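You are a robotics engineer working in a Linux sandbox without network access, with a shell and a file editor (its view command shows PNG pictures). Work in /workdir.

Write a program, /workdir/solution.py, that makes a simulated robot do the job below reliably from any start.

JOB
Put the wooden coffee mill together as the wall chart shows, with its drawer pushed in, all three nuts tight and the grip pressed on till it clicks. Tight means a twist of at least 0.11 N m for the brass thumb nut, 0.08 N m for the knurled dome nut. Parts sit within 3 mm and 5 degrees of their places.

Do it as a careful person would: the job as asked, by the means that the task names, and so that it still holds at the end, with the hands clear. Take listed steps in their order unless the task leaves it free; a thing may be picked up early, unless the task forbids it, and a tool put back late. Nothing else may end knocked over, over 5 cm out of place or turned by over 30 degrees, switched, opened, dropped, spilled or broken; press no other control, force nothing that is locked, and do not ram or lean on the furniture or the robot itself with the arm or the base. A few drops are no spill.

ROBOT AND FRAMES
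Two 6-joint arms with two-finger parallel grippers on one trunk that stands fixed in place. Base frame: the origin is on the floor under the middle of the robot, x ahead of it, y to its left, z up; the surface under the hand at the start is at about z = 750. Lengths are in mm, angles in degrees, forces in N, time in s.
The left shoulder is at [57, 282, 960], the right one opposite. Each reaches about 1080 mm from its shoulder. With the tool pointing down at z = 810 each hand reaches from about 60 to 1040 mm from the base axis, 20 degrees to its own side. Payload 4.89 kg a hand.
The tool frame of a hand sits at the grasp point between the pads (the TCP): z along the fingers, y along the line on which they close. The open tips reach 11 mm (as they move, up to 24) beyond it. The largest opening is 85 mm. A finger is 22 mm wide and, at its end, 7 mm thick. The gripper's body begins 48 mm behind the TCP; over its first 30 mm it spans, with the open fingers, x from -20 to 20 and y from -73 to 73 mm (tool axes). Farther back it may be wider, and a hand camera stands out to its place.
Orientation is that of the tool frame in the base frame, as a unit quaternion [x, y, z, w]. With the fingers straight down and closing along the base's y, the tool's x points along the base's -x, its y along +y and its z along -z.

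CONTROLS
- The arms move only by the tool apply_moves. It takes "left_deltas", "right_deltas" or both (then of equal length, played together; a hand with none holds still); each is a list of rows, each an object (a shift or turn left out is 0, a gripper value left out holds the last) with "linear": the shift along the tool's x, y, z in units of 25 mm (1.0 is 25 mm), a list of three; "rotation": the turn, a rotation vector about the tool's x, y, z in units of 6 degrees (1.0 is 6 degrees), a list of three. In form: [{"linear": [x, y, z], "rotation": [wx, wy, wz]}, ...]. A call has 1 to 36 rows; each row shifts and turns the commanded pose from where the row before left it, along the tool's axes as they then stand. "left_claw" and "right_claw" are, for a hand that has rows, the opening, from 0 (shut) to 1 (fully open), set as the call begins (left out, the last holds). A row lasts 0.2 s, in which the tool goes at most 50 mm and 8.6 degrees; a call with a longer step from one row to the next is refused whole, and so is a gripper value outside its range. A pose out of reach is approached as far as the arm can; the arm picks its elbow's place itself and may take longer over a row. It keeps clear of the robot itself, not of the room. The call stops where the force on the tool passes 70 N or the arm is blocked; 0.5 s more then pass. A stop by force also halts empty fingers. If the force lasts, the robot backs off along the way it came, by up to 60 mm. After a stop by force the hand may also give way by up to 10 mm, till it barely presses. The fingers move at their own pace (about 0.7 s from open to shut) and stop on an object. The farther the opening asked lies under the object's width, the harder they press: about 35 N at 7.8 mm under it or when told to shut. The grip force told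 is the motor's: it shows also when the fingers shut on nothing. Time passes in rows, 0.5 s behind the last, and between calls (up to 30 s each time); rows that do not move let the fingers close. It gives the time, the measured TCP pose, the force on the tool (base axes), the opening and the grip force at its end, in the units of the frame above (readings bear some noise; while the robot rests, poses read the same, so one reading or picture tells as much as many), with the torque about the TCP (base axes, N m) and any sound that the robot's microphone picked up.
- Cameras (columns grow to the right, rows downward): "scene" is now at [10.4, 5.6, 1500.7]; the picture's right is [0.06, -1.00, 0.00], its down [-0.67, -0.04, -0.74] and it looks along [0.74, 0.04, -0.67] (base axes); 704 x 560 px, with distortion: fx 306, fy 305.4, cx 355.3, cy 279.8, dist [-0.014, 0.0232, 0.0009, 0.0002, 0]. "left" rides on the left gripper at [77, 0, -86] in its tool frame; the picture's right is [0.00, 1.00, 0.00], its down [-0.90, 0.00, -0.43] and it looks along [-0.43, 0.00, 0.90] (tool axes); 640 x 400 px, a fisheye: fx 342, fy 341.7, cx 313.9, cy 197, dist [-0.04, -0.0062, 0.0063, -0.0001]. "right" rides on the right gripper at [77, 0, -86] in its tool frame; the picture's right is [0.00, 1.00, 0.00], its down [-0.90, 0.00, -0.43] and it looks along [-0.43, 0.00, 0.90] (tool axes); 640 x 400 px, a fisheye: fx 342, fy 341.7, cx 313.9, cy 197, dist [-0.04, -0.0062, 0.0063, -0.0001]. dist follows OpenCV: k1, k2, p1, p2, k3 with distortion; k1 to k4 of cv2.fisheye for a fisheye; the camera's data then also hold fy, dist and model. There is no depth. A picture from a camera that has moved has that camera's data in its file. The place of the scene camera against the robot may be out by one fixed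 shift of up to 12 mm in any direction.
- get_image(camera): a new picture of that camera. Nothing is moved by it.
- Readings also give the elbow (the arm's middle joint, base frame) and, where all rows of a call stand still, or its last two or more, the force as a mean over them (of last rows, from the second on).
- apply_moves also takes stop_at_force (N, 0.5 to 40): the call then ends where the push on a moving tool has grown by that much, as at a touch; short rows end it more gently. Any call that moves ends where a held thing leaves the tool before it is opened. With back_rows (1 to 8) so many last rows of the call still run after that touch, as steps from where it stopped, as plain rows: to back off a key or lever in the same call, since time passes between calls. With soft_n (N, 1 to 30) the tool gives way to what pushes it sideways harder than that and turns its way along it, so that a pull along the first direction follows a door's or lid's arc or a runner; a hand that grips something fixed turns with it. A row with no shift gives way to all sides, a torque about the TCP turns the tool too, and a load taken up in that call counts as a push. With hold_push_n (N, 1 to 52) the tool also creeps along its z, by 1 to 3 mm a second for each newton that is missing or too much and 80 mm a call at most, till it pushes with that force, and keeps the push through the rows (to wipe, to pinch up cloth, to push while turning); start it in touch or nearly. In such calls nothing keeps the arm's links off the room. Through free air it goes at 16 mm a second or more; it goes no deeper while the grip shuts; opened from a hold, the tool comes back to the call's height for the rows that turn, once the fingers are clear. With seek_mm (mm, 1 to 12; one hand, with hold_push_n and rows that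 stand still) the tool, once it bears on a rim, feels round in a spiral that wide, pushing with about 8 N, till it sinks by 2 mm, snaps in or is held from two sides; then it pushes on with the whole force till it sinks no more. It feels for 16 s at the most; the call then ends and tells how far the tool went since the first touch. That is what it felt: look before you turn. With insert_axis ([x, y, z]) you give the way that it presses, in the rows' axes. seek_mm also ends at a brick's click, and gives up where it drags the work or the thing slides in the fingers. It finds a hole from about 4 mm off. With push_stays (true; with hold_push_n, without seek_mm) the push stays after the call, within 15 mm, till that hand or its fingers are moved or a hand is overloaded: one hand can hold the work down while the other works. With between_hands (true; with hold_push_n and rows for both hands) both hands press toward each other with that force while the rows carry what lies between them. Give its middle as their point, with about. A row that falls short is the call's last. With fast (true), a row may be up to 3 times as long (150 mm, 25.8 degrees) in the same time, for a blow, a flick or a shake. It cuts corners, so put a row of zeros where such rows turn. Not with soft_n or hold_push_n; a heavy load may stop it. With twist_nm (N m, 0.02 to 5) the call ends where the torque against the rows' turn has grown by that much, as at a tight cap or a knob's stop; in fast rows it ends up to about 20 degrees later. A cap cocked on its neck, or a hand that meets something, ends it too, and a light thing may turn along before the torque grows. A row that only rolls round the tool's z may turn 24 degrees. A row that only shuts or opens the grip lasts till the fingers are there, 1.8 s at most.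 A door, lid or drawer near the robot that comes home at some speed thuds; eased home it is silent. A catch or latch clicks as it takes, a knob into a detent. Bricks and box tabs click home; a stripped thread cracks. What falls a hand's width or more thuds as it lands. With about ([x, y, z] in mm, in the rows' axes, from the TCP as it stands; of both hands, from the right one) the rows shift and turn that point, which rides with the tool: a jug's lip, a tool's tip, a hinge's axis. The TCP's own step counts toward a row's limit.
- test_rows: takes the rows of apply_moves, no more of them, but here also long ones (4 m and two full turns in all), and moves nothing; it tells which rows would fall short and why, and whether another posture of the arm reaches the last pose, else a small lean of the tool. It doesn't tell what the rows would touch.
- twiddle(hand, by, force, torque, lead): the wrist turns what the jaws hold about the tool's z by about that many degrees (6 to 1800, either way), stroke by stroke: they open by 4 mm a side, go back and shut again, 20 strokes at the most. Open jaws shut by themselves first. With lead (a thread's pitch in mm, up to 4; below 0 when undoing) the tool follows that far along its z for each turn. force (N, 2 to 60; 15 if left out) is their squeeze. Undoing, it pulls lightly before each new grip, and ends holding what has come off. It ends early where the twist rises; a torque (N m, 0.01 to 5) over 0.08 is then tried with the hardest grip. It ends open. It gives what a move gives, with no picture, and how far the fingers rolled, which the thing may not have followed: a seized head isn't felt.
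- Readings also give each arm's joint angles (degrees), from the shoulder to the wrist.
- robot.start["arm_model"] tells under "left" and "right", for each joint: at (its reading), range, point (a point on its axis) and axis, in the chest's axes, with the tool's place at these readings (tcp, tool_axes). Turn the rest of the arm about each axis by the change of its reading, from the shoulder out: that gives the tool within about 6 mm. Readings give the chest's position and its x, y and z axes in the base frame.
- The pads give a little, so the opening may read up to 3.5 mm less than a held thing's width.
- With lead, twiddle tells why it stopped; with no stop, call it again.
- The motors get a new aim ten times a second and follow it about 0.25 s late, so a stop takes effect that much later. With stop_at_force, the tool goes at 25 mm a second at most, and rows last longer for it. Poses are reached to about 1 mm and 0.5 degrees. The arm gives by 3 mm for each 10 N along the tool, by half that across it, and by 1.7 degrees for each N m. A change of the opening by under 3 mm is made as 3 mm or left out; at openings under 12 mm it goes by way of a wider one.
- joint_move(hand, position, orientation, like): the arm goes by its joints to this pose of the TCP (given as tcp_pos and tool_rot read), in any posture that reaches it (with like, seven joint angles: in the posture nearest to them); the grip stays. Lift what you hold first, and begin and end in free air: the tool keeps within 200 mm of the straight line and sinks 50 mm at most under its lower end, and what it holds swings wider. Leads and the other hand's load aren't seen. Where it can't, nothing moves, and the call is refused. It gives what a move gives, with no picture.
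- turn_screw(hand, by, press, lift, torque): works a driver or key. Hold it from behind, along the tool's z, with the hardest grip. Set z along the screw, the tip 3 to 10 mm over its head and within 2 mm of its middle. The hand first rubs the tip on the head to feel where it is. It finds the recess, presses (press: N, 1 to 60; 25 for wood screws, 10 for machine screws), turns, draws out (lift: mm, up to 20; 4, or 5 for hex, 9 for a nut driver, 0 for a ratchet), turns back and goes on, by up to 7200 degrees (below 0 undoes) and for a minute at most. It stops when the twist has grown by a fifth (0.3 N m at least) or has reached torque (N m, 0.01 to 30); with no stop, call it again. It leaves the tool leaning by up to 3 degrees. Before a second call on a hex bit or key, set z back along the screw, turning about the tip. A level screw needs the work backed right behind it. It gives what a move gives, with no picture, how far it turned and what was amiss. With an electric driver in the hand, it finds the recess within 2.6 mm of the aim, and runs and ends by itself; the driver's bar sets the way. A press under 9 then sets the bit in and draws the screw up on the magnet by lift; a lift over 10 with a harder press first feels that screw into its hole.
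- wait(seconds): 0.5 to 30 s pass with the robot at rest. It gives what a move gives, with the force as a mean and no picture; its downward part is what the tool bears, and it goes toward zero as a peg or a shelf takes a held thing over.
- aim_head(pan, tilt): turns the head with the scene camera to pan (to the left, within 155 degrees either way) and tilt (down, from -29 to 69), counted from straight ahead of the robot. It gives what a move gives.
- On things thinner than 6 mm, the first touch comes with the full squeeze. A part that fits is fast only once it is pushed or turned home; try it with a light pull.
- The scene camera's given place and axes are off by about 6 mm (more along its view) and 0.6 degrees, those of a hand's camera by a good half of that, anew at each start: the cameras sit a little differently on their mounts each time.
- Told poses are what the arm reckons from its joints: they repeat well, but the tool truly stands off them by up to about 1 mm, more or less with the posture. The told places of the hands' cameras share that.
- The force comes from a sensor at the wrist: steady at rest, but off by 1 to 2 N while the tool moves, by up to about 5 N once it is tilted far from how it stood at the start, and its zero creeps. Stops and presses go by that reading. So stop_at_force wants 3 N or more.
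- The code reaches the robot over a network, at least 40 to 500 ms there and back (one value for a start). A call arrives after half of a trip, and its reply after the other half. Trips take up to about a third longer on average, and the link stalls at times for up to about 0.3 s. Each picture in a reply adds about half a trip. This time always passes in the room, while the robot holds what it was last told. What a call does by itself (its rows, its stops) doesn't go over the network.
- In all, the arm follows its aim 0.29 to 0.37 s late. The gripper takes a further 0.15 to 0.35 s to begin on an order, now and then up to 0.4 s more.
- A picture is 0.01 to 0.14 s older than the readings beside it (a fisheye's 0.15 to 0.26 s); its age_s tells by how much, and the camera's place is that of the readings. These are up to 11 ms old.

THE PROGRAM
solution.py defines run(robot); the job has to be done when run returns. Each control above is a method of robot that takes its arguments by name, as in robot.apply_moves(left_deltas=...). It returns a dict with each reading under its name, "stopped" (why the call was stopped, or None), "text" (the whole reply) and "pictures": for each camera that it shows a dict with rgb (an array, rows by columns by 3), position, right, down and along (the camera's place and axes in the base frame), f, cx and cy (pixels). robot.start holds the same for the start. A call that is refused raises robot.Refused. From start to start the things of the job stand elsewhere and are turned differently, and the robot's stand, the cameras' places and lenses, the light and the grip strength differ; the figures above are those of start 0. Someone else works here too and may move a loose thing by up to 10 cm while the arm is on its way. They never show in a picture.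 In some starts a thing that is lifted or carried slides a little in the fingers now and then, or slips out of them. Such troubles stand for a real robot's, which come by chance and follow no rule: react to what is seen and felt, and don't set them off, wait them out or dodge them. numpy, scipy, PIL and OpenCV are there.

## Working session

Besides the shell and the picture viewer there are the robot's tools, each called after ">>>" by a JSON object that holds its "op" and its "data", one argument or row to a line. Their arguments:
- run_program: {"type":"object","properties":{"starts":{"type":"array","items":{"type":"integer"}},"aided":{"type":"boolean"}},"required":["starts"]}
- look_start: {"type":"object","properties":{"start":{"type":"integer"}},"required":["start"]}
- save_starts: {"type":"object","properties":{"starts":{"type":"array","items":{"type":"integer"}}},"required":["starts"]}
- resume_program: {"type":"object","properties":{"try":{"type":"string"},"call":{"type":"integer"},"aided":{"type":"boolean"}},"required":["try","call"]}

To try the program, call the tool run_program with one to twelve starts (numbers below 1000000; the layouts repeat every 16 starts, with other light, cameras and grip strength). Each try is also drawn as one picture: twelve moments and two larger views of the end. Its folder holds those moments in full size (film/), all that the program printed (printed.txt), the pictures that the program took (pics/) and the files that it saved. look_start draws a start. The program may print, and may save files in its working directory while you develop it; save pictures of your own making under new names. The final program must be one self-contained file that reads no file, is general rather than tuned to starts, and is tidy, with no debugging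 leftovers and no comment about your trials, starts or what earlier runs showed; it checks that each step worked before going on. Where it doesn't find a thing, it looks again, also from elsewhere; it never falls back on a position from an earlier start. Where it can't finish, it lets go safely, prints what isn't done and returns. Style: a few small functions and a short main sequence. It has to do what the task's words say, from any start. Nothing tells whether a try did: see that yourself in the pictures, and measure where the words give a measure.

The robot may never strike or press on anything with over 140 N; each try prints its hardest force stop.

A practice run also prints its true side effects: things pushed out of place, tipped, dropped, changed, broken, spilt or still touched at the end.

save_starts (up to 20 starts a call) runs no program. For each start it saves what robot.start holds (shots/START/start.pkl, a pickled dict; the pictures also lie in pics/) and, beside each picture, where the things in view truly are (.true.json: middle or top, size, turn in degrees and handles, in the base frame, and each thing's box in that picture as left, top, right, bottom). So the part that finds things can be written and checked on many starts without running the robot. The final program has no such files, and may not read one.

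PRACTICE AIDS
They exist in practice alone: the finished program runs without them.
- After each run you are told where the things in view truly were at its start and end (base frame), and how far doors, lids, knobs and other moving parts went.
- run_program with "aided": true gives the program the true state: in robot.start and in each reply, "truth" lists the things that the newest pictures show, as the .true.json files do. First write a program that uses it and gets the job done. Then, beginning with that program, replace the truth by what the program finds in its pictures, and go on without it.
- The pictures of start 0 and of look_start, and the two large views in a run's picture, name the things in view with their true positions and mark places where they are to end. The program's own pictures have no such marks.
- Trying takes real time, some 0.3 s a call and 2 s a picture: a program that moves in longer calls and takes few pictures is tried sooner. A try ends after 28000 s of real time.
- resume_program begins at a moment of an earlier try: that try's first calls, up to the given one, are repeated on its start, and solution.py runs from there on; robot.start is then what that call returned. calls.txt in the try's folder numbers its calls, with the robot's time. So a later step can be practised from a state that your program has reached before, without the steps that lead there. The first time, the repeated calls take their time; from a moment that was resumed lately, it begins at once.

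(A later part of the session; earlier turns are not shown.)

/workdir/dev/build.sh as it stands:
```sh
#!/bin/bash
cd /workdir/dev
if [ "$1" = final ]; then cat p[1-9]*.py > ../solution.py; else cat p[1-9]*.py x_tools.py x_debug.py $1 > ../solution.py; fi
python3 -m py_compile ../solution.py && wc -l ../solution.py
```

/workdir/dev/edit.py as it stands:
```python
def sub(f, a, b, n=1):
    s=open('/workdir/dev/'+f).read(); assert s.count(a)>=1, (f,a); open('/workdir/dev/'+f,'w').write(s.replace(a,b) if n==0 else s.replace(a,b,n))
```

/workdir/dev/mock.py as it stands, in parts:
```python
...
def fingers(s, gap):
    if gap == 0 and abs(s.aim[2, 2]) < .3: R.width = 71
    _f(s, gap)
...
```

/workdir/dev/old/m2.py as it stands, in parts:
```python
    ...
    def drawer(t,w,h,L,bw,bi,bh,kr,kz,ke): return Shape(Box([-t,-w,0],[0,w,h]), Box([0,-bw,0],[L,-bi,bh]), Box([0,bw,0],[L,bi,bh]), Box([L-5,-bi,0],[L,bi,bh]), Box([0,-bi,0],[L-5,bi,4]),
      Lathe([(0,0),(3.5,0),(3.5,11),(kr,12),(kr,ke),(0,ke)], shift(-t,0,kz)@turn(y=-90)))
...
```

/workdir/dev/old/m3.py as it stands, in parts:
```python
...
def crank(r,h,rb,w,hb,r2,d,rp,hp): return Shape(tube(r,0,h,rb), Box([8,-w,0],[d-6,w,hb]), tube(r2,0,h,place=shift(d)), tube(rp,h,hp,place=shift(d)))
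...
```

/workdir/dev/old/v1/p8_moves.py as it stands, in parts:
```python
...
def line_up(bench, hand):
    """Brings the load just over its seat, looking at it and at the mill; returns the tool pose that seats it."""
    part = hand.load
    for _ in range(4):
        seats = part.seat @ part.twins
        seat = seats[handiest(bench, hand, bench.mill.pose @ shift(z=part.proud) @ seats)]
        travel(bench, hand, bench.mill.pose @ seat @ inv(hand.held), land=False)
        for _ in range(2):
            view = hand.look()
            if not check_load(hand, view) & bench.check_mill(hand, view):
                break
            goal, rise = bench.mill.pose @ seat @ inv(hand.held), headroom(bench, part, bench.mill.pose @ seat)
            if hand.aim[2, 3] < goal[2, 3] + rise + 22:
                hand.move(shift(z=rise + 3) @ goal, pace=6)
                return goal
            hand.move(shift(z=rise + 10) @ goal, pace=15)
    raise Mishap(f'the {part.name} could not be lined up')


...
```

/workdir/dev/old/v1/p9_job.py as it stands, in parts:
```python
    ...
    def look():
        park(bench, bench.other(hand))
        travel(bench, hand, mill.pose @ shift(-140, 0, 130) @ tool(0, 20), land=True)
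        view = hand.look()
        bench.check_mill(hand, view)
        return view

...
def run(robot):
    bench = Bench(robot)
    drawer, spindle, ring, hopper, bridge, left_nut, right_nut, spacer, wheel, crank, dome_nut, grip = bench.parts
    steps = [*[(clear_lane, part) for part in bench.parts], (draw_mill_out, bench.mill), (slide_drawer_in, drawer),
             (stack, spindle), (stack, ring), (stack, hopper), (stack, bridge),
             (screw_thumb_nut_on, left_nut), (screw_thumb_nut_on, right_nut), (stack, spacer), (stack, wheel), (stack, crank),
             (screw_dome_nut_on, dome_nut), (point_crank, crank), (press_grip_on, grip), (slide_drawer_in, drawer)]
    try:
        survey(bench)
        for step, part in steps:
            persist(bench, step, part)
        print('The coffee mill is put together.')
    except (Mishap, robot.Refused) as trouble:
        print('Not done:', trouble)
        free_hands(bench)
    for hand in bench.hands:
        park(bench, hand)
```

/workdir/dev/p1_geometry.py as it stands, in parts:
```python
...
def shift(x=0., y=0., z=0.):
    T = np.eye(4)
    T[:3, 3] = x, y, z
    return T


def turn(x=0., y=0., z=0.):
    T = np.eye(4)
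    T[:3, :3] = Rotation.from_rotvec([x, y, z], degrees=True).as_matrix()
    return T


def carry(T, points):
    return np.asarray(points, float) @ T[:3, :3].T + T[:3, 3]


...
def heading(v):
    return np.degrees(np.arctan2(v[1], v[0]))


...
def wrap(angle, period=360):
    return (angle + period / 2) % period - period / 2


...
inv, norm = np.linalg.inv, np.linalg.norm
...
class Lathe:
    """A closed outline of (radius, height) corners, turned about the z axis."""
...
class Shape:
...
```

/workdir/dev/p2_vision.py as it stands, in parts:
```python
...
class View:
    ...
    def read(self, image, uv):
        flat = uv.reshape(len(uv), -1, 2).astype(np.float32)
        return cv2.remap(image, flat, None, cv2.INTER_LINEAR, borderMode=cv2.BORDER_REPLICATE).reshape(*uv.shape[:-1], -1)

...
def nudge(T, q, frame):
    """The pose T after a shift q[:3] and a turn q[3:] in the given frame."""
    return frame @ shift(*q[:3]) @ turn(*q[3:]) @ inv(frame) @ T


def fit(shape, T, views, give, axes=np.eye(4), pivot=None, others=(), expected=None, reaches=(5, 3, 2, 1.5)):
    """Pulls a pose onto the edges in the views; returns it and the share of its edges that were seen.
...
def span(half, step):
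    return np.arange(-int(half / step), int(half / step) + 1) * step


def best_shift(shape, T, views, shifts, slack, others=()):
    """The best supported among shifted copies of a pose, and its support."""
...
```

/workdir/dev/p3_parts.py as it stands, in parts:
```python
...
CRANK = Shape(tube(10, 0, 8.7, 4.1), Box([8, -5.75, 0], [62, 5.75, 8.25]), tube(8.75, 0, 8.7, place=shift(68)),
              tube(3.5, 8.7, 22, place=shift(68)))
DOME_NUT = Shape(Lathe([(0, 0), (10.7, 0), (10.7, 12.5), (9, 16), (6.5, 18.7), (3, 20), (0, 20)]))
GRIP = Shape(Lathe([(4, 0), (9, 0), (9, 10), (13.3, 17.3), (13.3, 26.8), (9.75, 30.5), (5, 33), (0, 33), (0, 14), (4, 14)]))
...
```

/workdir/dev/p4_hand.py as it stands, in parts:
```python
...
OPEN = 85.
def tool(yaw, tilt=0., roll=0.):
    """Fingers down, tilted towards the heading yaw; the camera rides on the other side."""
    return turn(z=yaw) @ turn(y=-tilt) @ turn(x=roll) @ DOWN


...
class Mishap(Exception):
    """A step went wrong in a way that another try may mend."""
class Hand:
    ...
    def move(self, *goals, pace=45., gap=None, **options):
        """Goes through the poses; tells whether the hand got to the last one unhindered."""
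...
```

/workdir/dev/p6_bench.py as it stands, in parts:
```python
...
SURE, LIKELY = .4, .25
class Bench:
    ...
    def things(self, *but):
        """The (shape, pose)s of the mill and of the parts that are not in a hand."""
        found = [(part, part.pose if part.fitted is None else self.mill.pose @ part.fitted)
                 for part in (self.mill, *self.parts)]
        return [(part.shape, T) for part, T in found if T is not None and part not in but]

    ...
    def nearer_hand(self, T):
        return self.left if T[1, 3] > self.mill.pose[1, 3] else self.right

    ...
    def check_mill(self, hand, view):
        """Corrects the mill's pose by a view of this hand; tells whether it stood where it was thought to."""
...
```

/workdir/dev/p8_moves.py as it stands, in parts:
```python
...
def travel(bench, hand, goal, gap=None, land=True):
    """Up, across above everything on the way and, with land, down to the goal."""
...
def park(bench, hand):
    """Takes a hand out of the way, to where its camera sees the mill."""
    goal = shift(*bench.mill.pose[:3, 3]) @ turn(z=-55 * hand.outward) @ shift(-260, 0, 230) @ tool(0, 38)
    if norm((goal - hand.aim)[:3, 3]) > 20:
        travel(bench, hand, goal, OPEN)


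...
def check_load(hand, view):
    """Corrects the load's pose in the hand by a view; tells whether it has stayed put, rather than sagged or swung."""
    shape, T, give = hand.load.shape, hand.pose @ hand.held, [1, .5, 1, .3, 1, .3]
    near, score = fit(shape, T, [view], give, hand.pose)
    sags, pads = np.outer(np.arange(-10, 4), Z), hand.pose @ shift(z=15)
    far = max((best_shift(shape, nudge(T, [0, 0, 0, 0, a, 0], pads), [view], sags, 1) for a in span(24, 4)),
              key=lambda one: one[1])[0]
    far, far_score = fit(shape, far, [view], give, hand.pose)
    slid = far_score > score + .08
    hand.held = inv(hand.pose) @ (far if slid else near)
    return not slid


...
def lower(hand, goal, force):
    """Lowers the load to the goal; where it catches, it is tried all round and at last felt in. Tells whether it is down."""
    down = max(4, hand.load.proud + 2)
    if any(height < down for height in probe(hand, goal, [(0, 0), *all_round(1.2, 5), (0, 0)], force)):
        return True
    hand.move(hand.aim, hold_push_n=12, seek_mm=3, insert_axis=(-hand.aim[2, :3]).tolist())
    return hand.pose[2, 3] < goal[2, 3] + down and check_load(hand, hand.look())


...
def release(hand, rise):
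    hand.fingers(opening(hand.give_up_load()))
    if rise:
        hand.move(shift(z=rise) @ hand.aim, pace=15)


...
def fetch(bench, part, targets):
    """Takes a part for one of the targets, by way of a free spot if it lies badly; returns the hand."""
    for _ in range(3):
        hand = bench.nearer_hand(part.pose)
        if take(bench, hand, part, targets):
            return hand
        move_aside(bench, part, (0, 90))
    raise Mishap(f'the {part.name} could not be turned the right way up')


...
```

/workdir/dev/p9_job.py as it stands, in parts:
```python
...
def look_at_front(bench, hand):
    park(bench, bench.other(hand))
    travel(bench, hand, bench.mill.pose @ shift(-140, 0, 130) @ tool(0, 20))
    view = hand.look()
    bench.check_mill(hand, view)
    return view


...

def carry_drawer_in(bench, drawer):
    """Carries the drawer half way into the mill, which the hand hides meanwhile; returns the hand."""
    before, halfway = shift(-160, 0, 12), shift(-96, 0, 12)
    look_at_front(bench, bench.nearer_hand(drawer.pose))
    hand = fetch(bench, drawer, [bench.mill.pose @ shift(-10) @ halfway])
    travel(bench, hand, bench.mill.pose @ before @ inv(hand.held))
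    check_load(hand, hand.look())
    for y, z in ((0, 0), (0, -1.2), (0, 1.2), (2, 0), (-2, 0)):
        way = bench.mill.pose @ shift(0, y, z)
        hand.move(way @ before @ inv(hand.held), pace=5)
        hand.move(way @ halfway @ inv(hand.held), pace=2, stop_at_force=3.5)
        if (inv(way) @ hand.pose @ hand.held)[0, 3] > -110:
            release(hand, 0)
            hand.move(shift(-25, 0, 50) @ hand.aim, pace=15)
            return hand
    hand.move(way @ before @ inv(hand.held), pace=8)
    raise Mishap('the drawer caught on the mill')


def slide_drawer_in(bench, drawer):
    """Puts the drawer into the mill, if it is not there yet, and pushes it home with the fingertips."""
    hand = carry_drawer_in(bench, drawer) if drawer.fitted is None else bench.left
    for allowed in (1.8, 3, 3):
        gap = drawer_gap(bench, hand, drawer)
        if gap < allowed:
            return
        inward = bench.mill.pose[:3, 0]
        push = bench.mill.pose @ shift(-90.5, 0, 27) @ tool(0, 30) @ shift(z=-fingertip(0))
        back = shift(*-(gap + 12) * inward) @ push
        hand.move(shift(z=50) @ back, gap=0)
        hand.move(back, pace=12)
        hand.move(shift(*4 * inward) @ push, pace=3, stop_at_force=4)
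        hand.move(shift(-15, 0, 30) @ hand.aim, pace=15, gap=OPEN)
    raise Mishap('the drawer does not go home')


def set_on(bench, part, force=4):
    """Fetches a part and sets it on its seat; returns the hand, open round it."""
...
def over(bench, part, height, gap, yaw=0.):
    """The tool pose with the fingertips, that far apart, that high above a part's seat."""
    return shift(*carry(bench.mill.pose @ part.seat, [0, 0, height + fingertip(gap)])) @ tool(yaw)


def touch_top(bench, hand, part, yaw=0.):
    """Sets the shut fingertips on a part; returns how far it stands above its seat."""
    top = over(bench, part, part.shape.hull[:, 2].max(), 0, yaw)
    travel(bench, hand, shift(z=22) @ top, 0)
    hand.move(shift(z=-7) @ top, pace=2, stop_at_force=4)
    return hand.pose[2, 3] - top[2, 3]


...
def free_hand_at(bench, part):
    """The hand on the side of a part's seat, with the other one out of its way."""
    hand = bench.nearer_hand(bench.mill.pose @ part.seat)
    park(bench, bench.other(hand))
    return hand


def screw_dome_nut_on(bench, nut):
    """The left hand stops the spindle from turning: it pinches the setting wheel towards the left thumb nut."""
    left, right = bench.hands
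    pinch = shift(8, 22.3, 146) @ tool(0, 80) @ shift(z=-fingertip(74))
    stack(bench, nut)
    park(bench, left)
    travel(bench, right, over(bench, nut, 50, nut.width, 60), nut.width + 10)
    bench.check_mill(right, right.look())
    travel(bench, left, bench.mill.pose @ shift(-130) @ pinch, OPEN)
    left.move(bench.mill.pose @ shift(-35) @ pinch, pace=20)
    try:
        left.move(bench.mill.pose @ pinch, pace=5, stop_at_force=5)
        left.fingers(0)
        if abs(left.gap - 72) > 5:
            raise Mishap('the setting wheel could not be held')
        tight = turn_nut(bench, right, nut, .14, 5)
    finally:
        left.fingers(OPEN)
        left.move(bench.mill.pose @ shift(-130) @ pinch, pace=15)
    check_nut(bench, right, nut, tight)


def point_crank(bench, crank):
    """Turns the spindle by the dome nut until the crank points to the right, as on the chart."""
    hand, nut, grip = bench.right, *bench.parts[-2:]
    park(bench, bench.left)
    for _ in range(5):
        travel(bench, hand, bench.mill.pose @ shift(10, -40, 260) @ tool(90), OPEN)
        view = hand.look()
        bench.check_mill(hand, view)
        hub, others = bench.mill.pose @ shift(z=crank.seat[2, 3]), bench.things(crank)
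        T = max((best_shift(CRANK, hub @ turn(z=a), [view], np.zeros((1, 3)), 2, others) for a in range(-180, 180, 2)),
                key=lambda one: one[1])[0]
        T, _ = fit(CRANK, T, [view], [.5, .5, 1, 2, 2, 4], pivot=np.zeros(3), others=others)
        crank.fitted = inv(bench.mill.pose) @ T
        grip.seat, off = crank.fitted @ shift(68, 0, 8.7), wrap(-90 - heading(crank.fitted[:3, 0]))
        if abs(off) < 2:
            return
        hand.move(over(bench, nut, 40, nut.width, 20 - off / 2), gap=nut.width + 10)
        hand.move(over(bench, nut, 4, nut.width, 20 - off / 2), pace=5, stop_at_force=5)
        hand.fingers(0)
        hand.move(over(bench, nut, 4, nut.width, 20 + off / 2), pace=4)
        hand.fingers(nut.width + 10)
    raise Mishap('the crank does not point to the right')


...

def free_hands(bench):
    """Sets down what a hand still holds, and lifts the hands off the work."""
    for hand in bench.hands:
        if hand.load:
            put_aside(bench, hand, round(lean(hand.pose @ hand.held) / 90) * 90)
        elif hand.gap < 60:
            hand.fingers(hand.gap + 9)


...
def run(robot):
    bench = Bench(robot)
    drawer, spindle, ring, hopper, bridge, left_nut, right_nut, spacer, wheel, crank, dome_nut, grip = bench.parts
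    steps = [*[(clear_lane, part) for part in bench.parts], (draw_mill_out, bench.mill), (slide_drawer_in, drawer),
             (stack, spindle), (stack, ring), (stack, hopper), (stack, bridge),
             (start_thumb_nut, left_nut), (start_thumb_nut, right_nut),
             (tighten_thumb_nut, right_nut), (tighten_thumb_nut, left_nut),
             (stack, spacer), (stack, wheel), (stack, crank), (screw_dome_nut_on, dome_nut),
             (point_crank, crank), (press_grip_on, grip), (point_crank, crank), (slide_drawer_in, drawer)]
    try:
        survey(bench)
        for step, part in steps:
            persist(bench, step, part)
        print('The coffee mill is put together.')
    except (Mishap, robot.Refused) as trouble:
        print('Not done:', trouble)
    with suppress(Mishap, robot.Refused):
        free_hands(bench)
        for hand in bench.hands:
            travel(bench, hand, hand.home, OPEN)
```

```bash
cd /workdir/dev; mkdir -p old/v3; cp p*.py old/v3/; cat > /tmp/e1.py <<'EOF'
import sys; sys.path.insert(0, '/workdir/dev')
from edit import sub
s = open('p9_job.py').read()
a, b = s.index('def carry_drawer_in'), s.index('def slide_drawer_in')
s = s[:a] + '''def carry_drawer_in(bench, drawer):
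    """Carries the drawer half way into the mill, which the hand hides meanwhile; returns the hand.

    It fits closely, so its far end is set on the sill first and then laid against one wall, a corner ahead."""
    def far_end_at(x, y, z, yaw=0):
        return bench.mill.pose @ shift(x, y, z) @ turn(z=yaw) @ shift(-92.5) @ inv(hand.held)

    look_at_front(bench, bench.nearer_hand(drawer.pose))
    hand = fetch(bench, drawer, [bench.mill.pose @ shift(-106, 0, 12)])
    travel(bench, hand, far_end_at(-70, 3, 15))
    check_load(hand, hand.look())
    for place in ((-57.5, 3, 15), (-57.5, 3, 11.6), (-54, 3, 12.1, 6), (-54, -1.2, 12.1, 6), (-47, -1.2, 12.1), (-44, 0, 13)):
        hand.move(far_end_at(*place), pace=3)
    for _ in range(3):
        hand.move(far_end_at(-3, 0, 13), pace=2, stop_at_force=3.5)
        if norm((hand.pose - far_end_at(-3, 0, 13))[:3, 3]) < 14:
            release(hand, 0)
            hand.move(shift(-25, 0, 50) @ hand.aim, pace=15)
            return hand
    hand.move(far_end_at(-70, 0, 13), pace=8)
    raise Mishap('the drawer caught on the mill')


''' + s[b:]
a, b = s.index('def point_crank'), s.index('def free_hands')
s = s[:a] + '''def find_crank(bench, hand, crank):
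    """Looks down on the crank, which turns freely with the spindle; returns its heading on the mill."""
    nut, grip = bench.parts[-2:]
    travel(bench, hand, bench.mill.pose @ shift(10, -40, 260) @ tool(90), OPEN)
    view = hand.look()
    bench.check_mill(hand, view)
    shape = Shape(*CRANK.pieces, Lathe(DOME_NUT.pieces[0].outline, shift(z=9)),
                  *[Lathe(GRIP.pieces[0].outline, shift(68, 0, 5.7))] * (grip.fitted is not None))
    hub, others = bench.mill.pose @ shift(z=crank.seat[2, 3]), bench.things(crank, nut, grip)
    T = max((best_shift(shape, hub @ turn(z=a), [view], np.zeros((1, 3)), 2, others) for a in range(-180, 180, 2)),
            key=lambda one: one[1])[0]
    T, score = fit(shape, T, [view], [1.5, 1.5, .5, 1, 1, 4], pivot=np.zeros(3), others=others)
    if score < LIKELY:
        raise Mishap('the crank does not show on the mill')
    crank.fitted = inv(bench.mill.pose) @ T
    grip.seat = crank.fitted @ shift(68, 0, 8.7)
    return heading(crank.fitted[:3, 0])


def point_crank(bench):
    """Turns the spindle by the dome nut until the crank points to the right, as on the chart."""
    hand, (crank, nut) = bench.right, bench.parts[-3:-1]
    park(bench, bench.left)
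    for allowed in (1.5, 1.5, 2, 3, 4):
        off = wrap(-90 - find_crank(bench, hand, crank))
        if abs(off) < allowed:
            return
        hand.move(over(bench, nut, 40, nut.width, 20 - off / 2), gap=nut.width + 10)
        hand.move(over(bench, nut, 4, nut.width, 20 - off / 2), pace=5, stop_at_force=5)
        hand.fingers(0)
        hand.move(over(bench, nut, 4, nut.width, 20 + off / 2), pace=4)
        hand.fingers(nut.width + 10)
    raise Mishap('the crank does not point to the right')


def press_grip_on(bench, grip):
    """Sets the grip on the crank's pin and presses on its top, harder and harder, till it snaps in."""
    def snapped():
        return 'snap' in bench.left.heard + bench.right.heard

    if grip.fitted is None:
        point_crank(bench)
        bench.left.heard = bench.right.heard = ''
        set_on(bench, grip, 12)
    hand = free_hand_at(bench, grip)
    there = abs(touch_top(bench, hand, grip, 45)) < 4.5
    for push in (15, 22, 30, 40, 52):
        if there and not snapped():
            hand.move(*[hand.aim] * 10, hold_push_n=push)
    hand.move(shift(z=25) @ hand.aim, pace=10)
    grip.fitted = grip.seat if there and snapped() else None
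    point_crank(bench)
    if grip.fitted is None:
        raise Mishap('the grip has not clicked on')


''' + s[b:]
open('p9_job.py', 'w').write(s)
sub('p9_job.py', "(point_crank, crank), (press_grip_on, grip), (point_crank, crank), (slide_drawer_in, drawer)]", "(press_grip_on, grip), (slide_drawer_in, drawer)]")
sub('p9_job.py', """    travel(bench, left, bench.mill.pose @ shift(-130) @ pinch, OPEN)
    left.move(bench.mill.pose @ shift(-35) @ pinch, pace=20)
""", """    travel(bench, left, bench.mill.pose @ shift(-85) @ pinch, OPEN)
""")
sub('p9_job.py', "left.move(bench.mill.pose @ shift(-130) @ pinch, pace=15)", "left.move(bench.mill.pose @ shift(-85) @ pinch, pace=15)")
sub('p9_job.py', """    for _ in range(3):
        if (find_thread if""", """    for _ in range(2):
        if (find_thread if""")
sub('p8_moves.py', """    sags, pads = np.outer(np.arange(-10, 4), Z), hand.pose @ shift(z=15)
    far = max((best_shift(shape, nudge(T, [0, 0, 0, 0, a, 0], pads), [view], sags, 1) for a in span(24, 4)),
              key=lambda one: one[1])[0]
    far, far_score = fit(shape, far, [view], give, hand.pose)
    slid = far_score > score + .08
""", """    sags, pads = np.outer(np.arange(-16, -2), Z), hand.pose @ shift(z=15)
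    far = max((best_shift(shape, nudge(T, [0, 0, 0, 0, a, 0], pads), [view], sags, 1) for a in span(8, 4)),
              key=lambda one: one[1])[0]
    far, far_score = fit(shape, far, [view], give, hand.pose)
    slid = far_score > score + .045 and carry(near, shape.middle)[2] - carry(far, shape.middle)[2] > 2
""")
sub('p8_moves.py', """    down = max(4, hand.load.proud + 2)
    if any(height < down for""", """    if any(height < 5.5 for""")
sub('p8_moves.py', "hold_push_n=12, seek_mm=3", "hold_push_n=9, seek_mm=3")
sub('p8_moves.py', "goal[2, 3] + down and", "goal[2, 3] + 5.5 and")
EOF
python3 /tmp/e1.py; grep -n "SSF\|stops so far" x_tools.py; grep -h -m3 "SSF\|so far" ../runs/023_start75/log.txt | head -3
```

```text
19:    return ' / '.join(l for l in text.split('\n') if l.strip() and not l.startswith(('left_', 'right_', 'chest', 'head pan', 't:', 'left joints', 'right joints', 'stops so far'))).replace('the force on the tool changed by as much as was asked; the commanded pose now lies on the row\'s line, as far along as the tool got', 'touch').replace('; the commanded pose is now the measured one', '')[:400]
#177 t348     apply_moves {'right_claw': 0.7411764705882353} [579.2   7.4 859.3] F [-1.1 -0.8 -0.1] |SSF
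#178 t350     apply_moves {} [577.7   7.1 991.2] F [-0.7 -0.5 -0.4] |SSF
#180 t355     apply_moves {'right_claw': 1.0} [ 786.7 -112.2  959.2] F [-0.2  0.3  0.1] |SSF
```

```bash
cd /workdir/dev; ./build.sh; cd /tmp; timeout 500 python3 /workdir/dev/mock.py 2 11 2>&1 | grep -E 'MISHAP|Mishap|Not done|together|Error|Trace|line ' | head -20
```

```text
1445 ../solution.py
Mishap: the grip has not clicked on
Mishap: the grip has not clicked on
Mishap: the grip has not clicked on
Mishap: the grip has not clicked on
Mishap: the grip has not clicked on
Mishap: the grip has not clicked on
Not done: giving up on the grip
Mishap: the grip has not clicked on
Mishap: the grip has not clicked on
Mishap: the grip has not clicked on
Mishap: the grip has not clicked on
Mishap: the grip has not clicked on
Mishap: the grip has not clicked on
Not done: giving up on the grip
```

```bash
cd /tmp; cat /workdir/dev/mock.py | head -90; timeout 500 python3 /workdir/dev/mock.py 2 2>&1 | grep -E 'touch' | head
```

```text
import glob, json, sys, time, types
for f in sorted(glob.glob('/workdir/dev/p[1-9]*.py')) + ['/workdir/dev/x_tools.py']: exec(compile(open(f).read(), f, 'exec'))
def true_things(s):
    T = {}
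    for c in ('scene', 'left', 'right'):
        for t in json.load(open(f'/workdir/shots/{s % 16}/pics/000_{c}.true.json'))['things']: T[(t['name'], tuple(t['centre']))] = t
    return list(T.values())
def true_pose(t, s):
    n, c = t['name'], t['centre']
    if n == 'wooden crank grip' and t['tilt'] > 20: return shift(*c) @ turn(z=t['yaw']) @ turn(y=t['tilt']) @ shift(z=-16.5)
    return shift(c[0], c[1], t['foot_top_z'][0]) @ turn(z=t['yaw'] + (90 if n in ('coffee mill body', 'grounds drawer') else 0)) @ shift(-s.middle[0], -s.middle[1], 0)
def survey_views(s):
    d = pickle.load(open(glob.glob('/workdir/runs/01[78]_start%d/survey.pkl' % (s % 16 + 16))[0], 'rb'))
    return [View(q['picture'], q['pose'] @ q['mount'], q['white'], [(mirrored(finger_boxes(q['gap'])), q['pose'])]) for q in d]
class Robot:
    Refused = KeyError
    def __init__(s, n):
        s.start = pickle.load(open(f'/workdir/shots/{n % 16}/start.pkl', 'rb')); s.r = dict(s.start); s.r['text'] = ''; s.t = 0
    def apply_moves(s, **k):
        side = 'left' if 'left_deltas' in k else 'right'; h = getattr(B, side); T = h.aim
        for row in k[side + '_deltas']:
            T = T @ shift(*np.array(row.get('linear', [0, 0, 0])) * 25) @ turn(*np.array(row['rotation']) * 6); s.t += .2
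            if h.stretch(T) > 1: print('      !! stretch', h.stretch(T), H(T))
        s.t += .8
        s.r[side + '_tcp_pos'], s.r[side + '_tool_rot'] = T[:3, 3], Rotation.from_matrix(T[:3, :3]).as_quat()
        if side + '_claw' in k: s.r[side + '_finger_gap'] = k[side + '_claw'] * 85 or s.width
        s.r['text'] = 'heard: snap' if 'hold_push_n' in k else ''
        return dict(s.r)
    def twiddle(s, **k): return dict(s.r, text='torque asked')
def wrapf(name, before=None, after=None):
    f = globals()[name]
    def g(*a, **k):
        before and before(*a, **k); r = f(*a, **k); after and after(r, *a, **k); return r
    globals()[name] = g
Hand.look = lambda s: None
Bench.check_mill = lambda *a: True
on_seat = lambda b, h, p: setattr(p, 'fitted', p.seat) or True
check_nut = lambda *a: None
find_thread = lambda *a: True
Bench.find = lambda *a, **k: True
check_load = lambda *a: True
best_shift = lambda shape, T, *a: (T, 1 - abs(heading(T[:3, 0]) + 90) / 1000)
fit = lambda shape, T, *a, **k: (B.mill.pose @ B.parts[0].seat if shape is DRAWER else T, 1)
def survey(bench):
    global B; B = bench; V = survey_views(S); TT = true_things(S); bench.first_views = V[2:]; bench.trays = [find_tray(V[3]), find_tray(V[5])]
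    for p in [bench.mill] + bench.parts:
        t = [t for t in TT if t['name'] == TRUE[p.name]][0]; TT.remove(t); p.pose = true_pose(t, p.shape)
    bench.middle = shift(*bench.mill.pose[:3, 3]); print('START', S, 'mill', bench.mill.pose[:2, 3], '->', workplace(bench)[:2, 3])
seen = set()
def planned(r, bench, hand, part, targets):
    R.width = part.width; key = (part.name, tuple(part.pose[:2, 3].round()))
    if key not in seen and (r[1] > 9 or VERBOSE):
        print('   %-16s' % part.name, hand.side, 'cost %.1f' % r[1], r[0] is not None and H(r[0]), 'tips', r[0] is not None and carry(inv(part.pose) @ r[0], [0, 0, fingertip(part.width)]), 'rel', (part.pose - bench.middle)[:2, 3].round())
    seen.add(key)
wrapf('plan_grasp', after=planned)
wrapf('lower', before=lambda hand, goal, force: VERBOSE and print('        put', H(goal)))
wrapf('put_aside', after=lambda r, bench, hand, tilt: print('   aside', tilt, H(hand.aim), (hand.aim - bench.middle)[:2, 3].round()))
wrapf('draw_mill_out', before=lambda *a: setattr(R, 'width', 40))
wrapf('screw_dome_nut_on'); _f = Hand.fingers
def fingers(s, gap):
    if gap == 0 and abs(s.aim[2, 2]) < .3: R.width = 71
    _f(s, gap)
Hand.fingers = fingers
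VERBOSE = len(sys.argv) == 2
for S in map(int, sys.argv[1:]):
    R = Robot(S); t0 = time.time(); seen.clear(); run(R); print('   sim %.0f cpu %.0f' % (R.t, time.time() - t0))
```

```bash
cd /workdir/dev; sed -i 's/^check_nut = lambda \*a: None/check_nut = lambda *a: None\ntouch_top = lambda *a: 0/' mock.py; cd /tmp; timeout 500 python3 /workdir/dev/mock.py 2 11 2>&1 | grep -E 'MISHAP|Mishap|Not done|together|Error|Trace|line |!!' | head -20
```

```text
      !! stretch 1.0005839943099195 [709.  -3. 969.] y37 t-25
The coffee mill is put together.
The coffee mill is put together.
```

>>> {"op": "run_program", "data": {
  "starts": [82,83,84,88,91,92,93,94],
  "aided": true
}}

```text
start 82: the program ran to its end; ended at 344 s after 213 calls; force stops 0; side effects: none; picture: runs/025_start82/film.png
truly, at the start (base frame, mm): coffee mill body middle [790.0, 70.0, 820.0], turned -90.0 degrees; grounds drawer middle [819.0, 281.0, 773.0], turned -90.0 degrees; black bridge middle [794.0, 187.0, 765.0], turned 0.0 degrees; mill spindle middle [827.0, -165.0, 813.0], turned -90.0 degrees; grinding ring middle [899.0, -161.0, 764.0], turned -90.0 degrees; copper hopper middle [887.0, -63.0, 773.0], turned -90.0 degrees; white spacer middle [766.0, -170.0, 760.0], turned -60.0 degrees; setting wheel middle [764.0, -83.0, 758.0], turned -96.0 degrees; mill crank middle [814.0, -73.0, 765.0], turned -90.0 degrees; brass thumb nut middle [724.0, 309.0, 761.0], turned -90.0 degrees; brass thumb nut middle [724.0, 257.0, 761.0], turned -90.0 degrees; knurled dome nut middle [718.0, -52.0, 764.0], turned -149.0 degrees; wooden crank grip middle [725.0, -173.0, 767.0], turned 77.0 degrees; bar spoon middle [725.0, -360.0, 754.0], turned 88.0 degrees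; blue ice cream ball middle [813.0, -270.0, 779.0], turned -10.0 degrees; green ice cream ball middle [831.0, -239.0, 779.0], turned -50.0 degrees
truly, at the end (base frame, mm): coffee mill body middle [697.0, 71.0, 820.0], turned -89.0 degrees; grounds drawer middle [630.0, 70.0, 781.0], turned -89.0 degrees; black bridge middle [794.0, 187.0, 765.0], turned 0.0 degrees; mill spindle middle [827.0, -165.0, 813.0], turned -90.0 degrees; grinding ring middle [899.0, -161.0, 764.0], turned -90.0 degrees; copper hopper middle [887.0, -63.0, 773.0], turned -90.0 degrees; white spacer middle [766.0, -170.0, 760.0], turned -60.0 degrees; setting wheel middle [764.0, -83.0, 758.0], turned -96.0 degrees; mill crank middle [814.0, -73.0, 765.0], turned -90.0 degrees; brass thumb nut middle [724.0, 309.0, 761.0], turned -90.0 degrees; brass thumb nut middle [724.0, 257.0, 761.0], turned -90.0 degrees; knurled dome nut middle [718.0, -52.0, 764.0], turned -149.0 degrees; wooden crank grip middle [725.0, -173.0, 767.0], turned 77.0 degrees; bar spoon middle [725.0, -360.0, 754.0], turned 88.0 degrees; blue ice cream ball middle [813.0, -270.0, 779.0], turned -10.0 degrees; green ice cream ball middle [831.0, -239.0, 779.0], turned -50.0 degrees
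Mishap: the drawer does not go home
Mishap: the drawer does not go home
Mishap: the drawer does not go home
Mishap: the drawer does not go home
Mishap: the drawer does not go home
Mishap: the drawer does not go home
Not done: giving up on the drawer

start 83: the program ran to its end; ended at 1296 s after 480 calls; force stops 0; side effects: none; picture: runs/025_start83/film.png
truly, at the start (base frame, mm): coffee mill body middle [790.0, 70.0, 820.0], turned -90.0 degrees; grounds drawer middle [819.0, 281.0, 773.0], turned -90.0 degrees; black bridge middle [794.0, 187.0, 765.0], turned 0.0 degrees; mill spindle middle [827.0, -165.0, 813.0], turned -90.0 degrees; grinding ring middle [899.0, -161.0, 764.0], turned -90.0 degrees; copper hopper middle [887.0, -63.0, 773.0], turned -90.0 degrees; white spacer middle [771.0, -99.0, 760.0], turned -90.0 degrees; setting wheel middle [765.0, -45.0, 758.0], turned -90.0 degrees; mill crank middle [814.0, -73.0, 765.0], turned -90.0 degrees; brass thumb nut middle [724.0, 309.0, 761.0], turned -90.0 degrees; brass thumb nut middle [731.0, 233.0, 761.0], turned 140.0 degrees; knurled dome nut middle [765.0, -159.0, 764.0], turned -90.0 degrees; wooden crank grip middle [674.0, 38.0, 763.0], turned 68.0 degrees; mug middle [770.0, 395.0, 797.0], turned 110.0 degrees; tall glass middle [790.0, 500.0, 825.0], turned -90.0 degrees; paper straw middle [773.0, 581.0, 858.0], turned -84.0 degrees
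truly, at the end (base frame, mm): coffee mill body middle [686.0, 69.0, 820.0], turned -90.0 degrees; grounds drawer middle [664.0, 69.0, 781.0], turned -90.0 degrees; black bridge middle [687.0, 70.0, 878.0], turned -90.0 degrees; mill spindle middle [686.0, 69.0, 863.0], turned -159.0 degrees; grinding ring middle [686.0, 69.0, 834.0], turned -60.0 degrees; copper hopper middle [686.0, 70.0, 855.0], turned -74.0 degrees; white spacer middle [686.0, 69.0, 890.0], turned -148.0 degrees; setting wheel middle [687.0, 69.0, 900.0], turned 168.0 degrees; mill crank middle [687.0, 35.0, 915.0], turned -89.0 degrees; brass thumb nut middle [686.0, 20.0, 889.0], turned -110.0 degrees; brass thumb nut middle [686.0, 118.0, 889.0], turned 110.0 degrees; knurled dome nut middle [687.0, 69.0, 924.0], turned -177.0 degrees; wooden crank grip middle [688.0, 0.0, 927.0], turned -142.0 degrees; mug middle [770.0, 395.0, 797.0], turned 110.0 degrees; tall glass middle [790.0, 500.0, 825.0], turned -90.0 degrees; paper straw middle [773.0, 581.0, 858.0], turned -84.0 degrees
Mishap: the grip slipped out of the fingers
The coffee mill is put together.

start 84: the program ran to its end; ended at 1256 s after 444 calls; force stops 0; side effects: none; picture: runs/025_start84/film.png
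truly, at the start (base frame, mm): coffee mill body middle [790.0, -30.0, 820.0], turned -90.0 degrees; grounds drawer middle [819.0, 181.0, 773.0], turned -90.0 degrees; black bridge middle [794.0, 87.0, 765.0], turned 0.0 degrees; mill spindle middle [827.0, -265.0, 813.0], turned -90.0 degrees; grinding ring middle [899.0, -261.0, 764.0], turned -90.0 degrees; copper hopper middle [887.0, -163.0, 773.0], turned -90.0 degrees; white spacer middle [767.0, -229.0, 760.0], turned -138.0 degrees; setting wheel middle [765.0, -145.0, 758.0], turned -90.0 degrees; mill crank middle [814.0, -173.0, 765.0], turned -90.0 degrees; brass thumb nut middle [724.0, 209.0, 761.0], turned -90.0 degrees; brass thumb nut middle [724.0, 157.0, 761.0], turned -90.0 degrees; knurled dome nut middle [770.0, -268.0, 764.0], turned -147.0 degrees; wooden crank grip middle [726.0, -227.0, 770.0], turned -90.0 degrees; bar spoon middle [725.0, -460.0, 754.0], turned 88.0 degrees; blue ice cream ball middle [813.0, -370.0, 779.0], turned -10.0 degrees; green ice cream ball middle [828.0, -383.0, 767.0], turned 150.0 degrees
truly, at the end (base frame, mm): coffee mill body middle [684.0, -34.0, 820.0], turned -92.0 degrees; grounds drawer middle [662.0, -33.0, 781.0], turned -92.0 degrees; black bridge middle [684.0, -33.0, 878.0], turned -93.0 degrees; mill spindle middle [684.0, -33.0, 863.0], turned -180.0 degrees; grinding ring middle [683.0, -33.0, 834.0], turned -63.0 degrees; copper hopper middle [684.0, -33.0, 855.0], turned -63.0 degrees; white spacer middle [684.0, -34.0, 890.0], turned 174.0 degrees; setting wheel middle [684.0, -33.0, 900.0], turned 163.0 degrees; mill crank middle [683.0, -68.0, 915.0], turned -91.0 degrees; brass thumb nut middle [686.0, 15.0, 889.0], turned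 -67.0 degrees; brass thumb nut middle [682.0, -83.0, 889.0], turned -178.0 degrees; knurled dome nut middle [683.0, -34.0, 924.0], turned 79.0 degrees; wooden crank grip middle [682.0, -103.0, 927.0], turned -89.0 degrees; bar spoon middle [725.0, -460.0, 754.0], turned 88.0 degrees; blue ice cream ball middle [813.0, -370.0, 779.0], turned -10.0 degrees; green ice cream ball middle [828.0, -383.0, 767.0], turned 150.0 degrees
The coffee mill is put together.

start 88: the program ran to its end; ended at 1378 s after 458 calls; force stops 0; side effects: none; picture: runs/025_start88/film.png
truly, at the start (base frame, mm): coffee mill body middle [854.0, 16.0, 820.0], turned -85.0 degrees; grounds drawer middle [869.0, 231.0, 773.0], turned -90.0 degrees; black bridge middle [844.0, 137.0, 765.0], turned 0.0 degrees; mill spindle middle [877.0, -215.0, 813.0], turned -90.0 degrees; grinding ring middle [949.0, -211.0, 764.0], turned -90.0 degrees; copper hopper middle [937.0, -113.0, 773.0], turned -90.0 degrees; white spacer middle [821.0, -149.0, 760.0], turned -90.0 degrees; setting wheel middle [815.0, -95.0, 758.0], turned -90.0 degrees; mill crank middle [864.0, -123.0, 765.0], turned -90.0 degrees; brass thumb nut middle [774.0, 259.0, 761.0], turned -90.0 degrees; brass thumb nut middle [742.0, 132.0, 757.0], turned 61.0 degrees; knurled dome nut middle [815.0, -209.0, 764.0], turned -90.0 degrees; wooden crank grip middle [777.0, -192.0, 767.0], turned 108.0 degrees; bar spoon middle [775.0, -410.0, 754.0], turned 88.0 degrees; mug middle [820.0, 345.0, 797.0], turned 110.0 degrees; left mill tray middle [844.0, 197.0, 756.0], turned -90.0 degrees
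truly, at the end (base frame, mm): coffee mill body middle [733.0, 18.0, 820.0], turned -92.0 degrees; grounds drawer middle [712.0, 19.0, 781.0], turned -92.0 degrees; black bridge middle [733.0, 19.0, 878.0], turned -93.0 degrees; mill spindle middle [733.0, 18.0, 863.0], turned -180.0 degrees; grinding ring middle [733.0, 18.0, 834.0], turned -63.0 degrees; copper hopper middle [733.0, 19.0, 855.0], turned -78.0 degrees; white spacer middle [733.0, 18.0, 890.0], turned -155.0 degrees; setting wheel middle [733.0, 18.0, 900.0], turned 162.0 degrees; mill crank middle [731.0, -16.0, 915.0], turned -92.0 degrees; brass thumb nut middle [735.0, 67.0, 889.0], turned -67.0 degrees; brass thumb nut middle [731.0, -31.0, 889.0], turned -21.0 degrees; knurled dome nut middle [732.0, 18.0, 924.0], turned -91.0 degrees; wooden crank grip middle [730.0, -51.0, 927.0], turned -136.0 degrees; bar spoon middle [775.0, -410.0, 754.0], turned 88.0 degrees; mug middle [820.0, 345.0, 797.0], turned 110.0 degrees; left mill tray middle [844.0, 197.0, 756.0], turned -90.0 degrees
The coffee mill is put together.

start 91: the program ran to its end; ended at 1359 s after 557 calls; force stops 0; side effects: cm grip on the floor; picture: runs/025_start91/film.png
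truly, at the start (base frame, mm): coffee mill body middle [690.0, 20.0, 820.0], turned -90.0 degrees; grounds drawer middle [716.0, 227.0, 773.0], turned -92.0 degrees; black bridge middle [689.0, 134.0, 765.0], turned -2.0 degrees; mill spindle middle [727.0, -215.0, 813.0], turned -90.0 degrees; grinding ring middle [799.0, -211.0, 764.0], turned -90.0 degrees; copper hopper middle [787.0, -113.0, 773.0], turned -90.0 degrees; white spacer middle [630.0, -221.0, 760.0], turned -60.0 degrees; setting wheel middle [655.0, -91.0, 758.0], turned 100.0 degrees; mill crank middle [714.0, -123.0, 765.0], turned -90.0 degrees; brass thumb nut middle [623.0, 258.0, 761.0], turned -92.0 degrees; brass thumb nut middle [621.0, 206.0, 761.0], turned -92.0 degrees; knurled dome nut middle [652.0, -155.0, 764.0], turned -135.0 degrees; wooden crank grip middle [547.0, -85.0, 763.0], turned -107.0 degrees; mug middle [670.0, 345.0, 797.0], turned 110.0 degrees; blue ice cream ball middle [713.0, -320.0, 779.0], turned -10.0 degrees; green ice cream ball middle [731.0, -288.0, 779.0], turned -50.0 degrees
truly, at the end (base frame, mm): coffee mill body middle [583.0, 15.0, 820.0], turned -91.0 degrees; grounds drawer middle [562.0, 15.0, 781.0], turned -91.0 degrees; black bridge middle [584.0, 15.0, 878.0], turned -91.0 degrees; mill spindle middle [583.0, 15.0, 863.0], turned -169.0 degrees; grinding ring middle [583.0, 14.0, 834.0], turned -61.0 degrees; copper hopper middle [582.0, 15.0, 855.0], turned -61.0 degrees; white spacer middle [584.0, 15.0, 890.0], turned -179.0 degrees; setting wheel middle [584.0, 15.0, 900.0], turned -9.0 degrees; mill crank middle [583.0, -19.0, 915.0], turned -91.0 degrees; brass thumb nut middle [584.0, 64.0, 889.0], turned -69.0 degrees;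 brass thumb nut middle [583.0, -34.0, 889.0], turned 177.0 degrees; knurled dome nut middle [584.0, 15.0, 924.0], turned 144.0 degrees; wooden crank grip middle [106.0, -675.0, 13.0], turned -73.0 degrees; mug middle [670.0, 345.0, 797.0], turned 110.0 degrees; blue ice cream ball middle [713.0, -320.0, 779.0], turned -10.0 degrees; green ice cream ball middle [731.0, -288.0, 779.0], turned -50.0 degrees
Mishap: the bridge is not on its seat
Mishap: the left thumb nut slipped out of the fingers
Mishap: the grip slipped out of the fingers
Mishap: the grip is nowhere to be seen
Mishap: the grip is nowhere to be seen
Mishap: the grip is nowhere to be seen
Mishap: the grip is nowhere to be seen
Mishap: the grip is nowhere to be seen
Not done: giving up on the grip

start 92: the program ran to its end; ended at 1238 s after 445 calls; force stops 0; side effects: none; picture: runs/025_start92/film.png
truly, at the start (base frame, mm): coffee mill body middle [845.0, 75.0, 820.0], turned -92.0 degrees; grounds drawer middle [869.0, 281.0, 773.0], turned -90.0 degrees; black bridge middle [844.0, 187.0, 765.0], turned 0.0 degrees; mill spindle middle [877.0, -165.0, 813.0], turned -90.0 degrees; grinding ring middle [949.0, -161.0, 764.0], turned -90.0 degrees; copper hopper middle [937.0, -63.0, 773.0], turned -90.0 degrees; white spacer middle [767.0, -185.0, 760.0], turned 63.0 degrees; setting wheel middle [820.0, -74.0, 758.0], turned 81.0 degrees; mill crank middle [864.0, -73.0, 765.0], turned -90.0 degrees; brass thumb nut middle [774.0, 309.0, 761.0], turned -90.0 degrees; brass thumb nut middle [774.0, 257.0, 761.0], turned -90.0 degrees; knurled dome nut middle [815.0, -159.0, 764.0], turned -90.0 degrees; wooden crank grip middle [710.0, -2.0, 763.0], turned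 -140.0 degrees; bar spoon middle [775.0, -360.0, 754.0], turned 88.0 degrees; blue ice cream ball middle [863.0, -270.0, 779.0], turned -10.0 degrees; green ice cream ball middle [881.0, -239.0, 779.0], turned -50.0 degrees
truly, at the end (base frame, mm): coffee mill body middle [735.0, 69.0, 820.0], turned -92.0 degrees; grounds drawer middle [713.0, 70.0, 781.0], turned -93.0 degrees; black bridge middle [734.0, 70.0, 878.0], turned -93.0 degrees; mill spindle middle [735.0, 69.0, 863.0], turned 153.0 degrees; grinding ring middle [735.0, 69.0, 834.0], turned -60.0 degrees; copper hopper middle [735.0, 69.0, 855.0], turned -61.0 degrees; white spacer middle [734.0, 69.0, 890.0], turned 71.0 degrees; setting wheel middle [735.0, 69.0, 900.0], turned 21.0 degrees; mill crank middle [733.0, 35.0, 915.0], turned -93.0 degrees; brass thumb nut middle [733.0, 20.0, 889.0], turned -121.0 degrees; brass thumb nut middle [737.0, 118.0, 889.0], turned -157.0 degrees; knurled dome nut middle [734.0, 69.0, 924.0], turned 141.0 degrees; wooden crank grip middle [731.0, 0.0, 927.0], turned 120.0 degrees; bar spoon middle [775.0, -360.0, 754.0], turned 88.0 degrees; blue ice cream ball middle [863.0, -270.0, 779.0], turned -10.0 degrees; green ice cream ball middle [881.0, -239.0, 779.0], turned -50.0 degrees
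Mishap: the spacer is not where it was
The coffee mill is put together.

start 93: the program ran to its end; ended at 1191 s after 440 calls; force stops 0; side effects: none; picture: runs/025_start93/film.png
truly, at the start (base frame, mm): coffee mill body middle [790.0, 70.0, 820.0], turned -90.0 degrees; grounds drawer middle [819.0, 281.0, 773.0], turned -90.0 degrees; black bridge middle [794.0, 187.0, 765.0], turned 0.0 degrees; mill spindle middle [827.0, -165.0, 813.0], turned -90.0 degrees; grinding ring middle [899.0, -161.0, 764.0], turned -90.0 degrees; copper hopper middle [887.0, -63.0, 773.0], turned -90.0 degrees; white spacer middle [715.0, -39.0, 760.0], turned -113.0 degrees; setting wheel middle [765.0, -45.0, 758.0], turned -90.0 degrees; mill crank middle [814.0, -73.0, 765.0], turned -90.0 degrees; brass thumb nut middle [724.0, 309.0, 761.0], turned -90.0 degrees; brass thumb nut middle [724.0, 257.0, 761.0], turned -90.0 degrees; knurled dome nut middle [765.0, -159.0, 764.0], turned -90.0 degrees; wooden crank grip middle [732.0, -112.0, 767.0], turned -29.0 degrees; bar spoon middle [725.0, -360.0, 754.0], turned 88.0 degrees; blue ice cream ball middle [813.0, -270.0, 779.0], turned -10.0 degrees; green ice cream ball middle [831.0, -239.0, 779.0], turned -50.0 degrees
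truly, at the end (base frame, mm): coffee mill body middle [685.0, 67.0, 820.0], turned -90.0 degrees; grounds drawer middle [664.0, 68.0, 781.0], turned -90.0 degrees; black bridge middle [686.0, 68.0, 878.0], turned -90.0 degrees; mill spindle middle [685.0, 68.0, 863.0], turned -156.0 degrees; grinding ring middle [685.0, 68.0, 834.0], turned -60.0 degrees; copper hopper middle [685.0, 68.0, 855.0], turned -75.0 degrees; white spacer middle [686.0, 67.0, 890.0], turned 126.0 degrees; setting wheel middle [686.0, 67.0, 900.0], turned 140.0 degrees; mill crank middle [685.0, 33.0, 915.0], turned -90.0 degrees; brass thumb nut middle [685.0, 18.0, 889.0], turned -111.0 degrees; brass thumb nut middle [685.0, 116.0, 889.0], turned -113.0 degrees; knurled dome nut middle [685.0, 67.0, 924.0], turned -178.0 degrees; wooden crank grip middle [685.0, -2.0, 927.0], turned -134.0 degrees; bar spoon middle [725.0, -360.0, 754.0], turned 88.0 degrees; blue ice cream ball middle [813.0, -270.0, 779.0], turned -10.0 degrees; green ice cream ball middle [831.0, -239.0, 779.0], turned -50.0 degrees
The coffee mill is put together.

start 94: the program ran to its end; ended at 1647 s after 573 calls; force stops 0; side effects: none; picture: runs/025_start94/film.png
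truly, at the start (base frame, mm): coffee mill body middle [790.0, -37.0, 820.0], turned -91.0 degrees; grounds drawer middle [819.0, 181.0, 773.0], turned -90.0 degrees; black bridge middle [794.0, 87.0, 765.0], turned 0.0 degrees; mill spindle middle [827.0, -265.0, 813.0], turned -90.0 degrees; grinding ring middle [899.0, -261.0, 764.0], turned -90.0 degrees; copper hopper middle [887.0, -163.0, 773.0], turned -90.0 degrees; white spacer middle [722.0, -168.0, 760.0], turned -101.0 degrees; setting wheel middle [765.0, -145.0, 758.0], turned -90.0 degrees; mill crank middle [814.0, -172.0, 765.0], turned -90.0 degrees; brass thumb nut middle [724.0, 209.0, 761.0], turned -90.0 degrees; brass thumb nut middle [724.0, 157.0, 761.0], turned -90.0 degrees; knurled dome nut middle [744.0, -275.0, 764.0], turned -120.0 degrees; wooden crank grip middle [735.0, -213.0, 767.0], turned -17.0 degrees; mug middle [770.0, 295.0, 797.0], turned 110.0 degrees; bar spoon middle [725.0, -460.0, 754.0], turned 88.0 degrees; blue ice cream ball middle [813.0, -370.0, 779.0], turned -10.0 degrees
truly, at the end (base frame, mm): coffee mill body middle [700.0, -29.0, 820.0], turned -88.0 degrees; grounds drawer middle [678.0, -31.0, 781.0], turned -88.0 degrees; black bridge middle [699.0, -29.0, 878.0], turned -88.0 degrees; mill spindle middle [699.0, -29.0, 863.0], turned -171.0 degrees; grinding ring middle [700.0, -29.0, 834.0], turned -58.0 degrees; copper hopper middle [701.0, -28.0, 855.0], turned -58.0 degrees; white spacer middle [699.0, -29.0, 890.0], turned -122.0 degrees; setting wheel middle [700.0, -29.0, 900.0], turned 169.0 degrees; mill crank middle [700.0, -63.0, 915.0], turned -89.0 degrees; brass thumb nut middle [698.0, 20.0, 889.0], turned -66.0 degrees; brass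 thumb nut middle [701.0, -78.0, 889.0], turned -179.0 degrees; knurled dome nut middle [699.0, -29.0, 924.0], turned -159.0 degrees; wooden crank grip middle [700.0, -98.0, 927.0], turned -151.0 degrees; mug middle [770.0, 295.0, 797.0], turned 110.0 degrees; bar spoon middle [725.0, -460.0, 754.0], turned 88.0 degrees; blue ice cream ball middle [813.0, -370.0, 779.0], turned -10.0 degrees
Mishap: the drawer slipped out of the fingers
Mishap: the bridge slipped out of the fingers
Mishap: the crank slipped out of the fingers
Mishap: the fingers did not get the dome nut
The coffee mill is put together.
```

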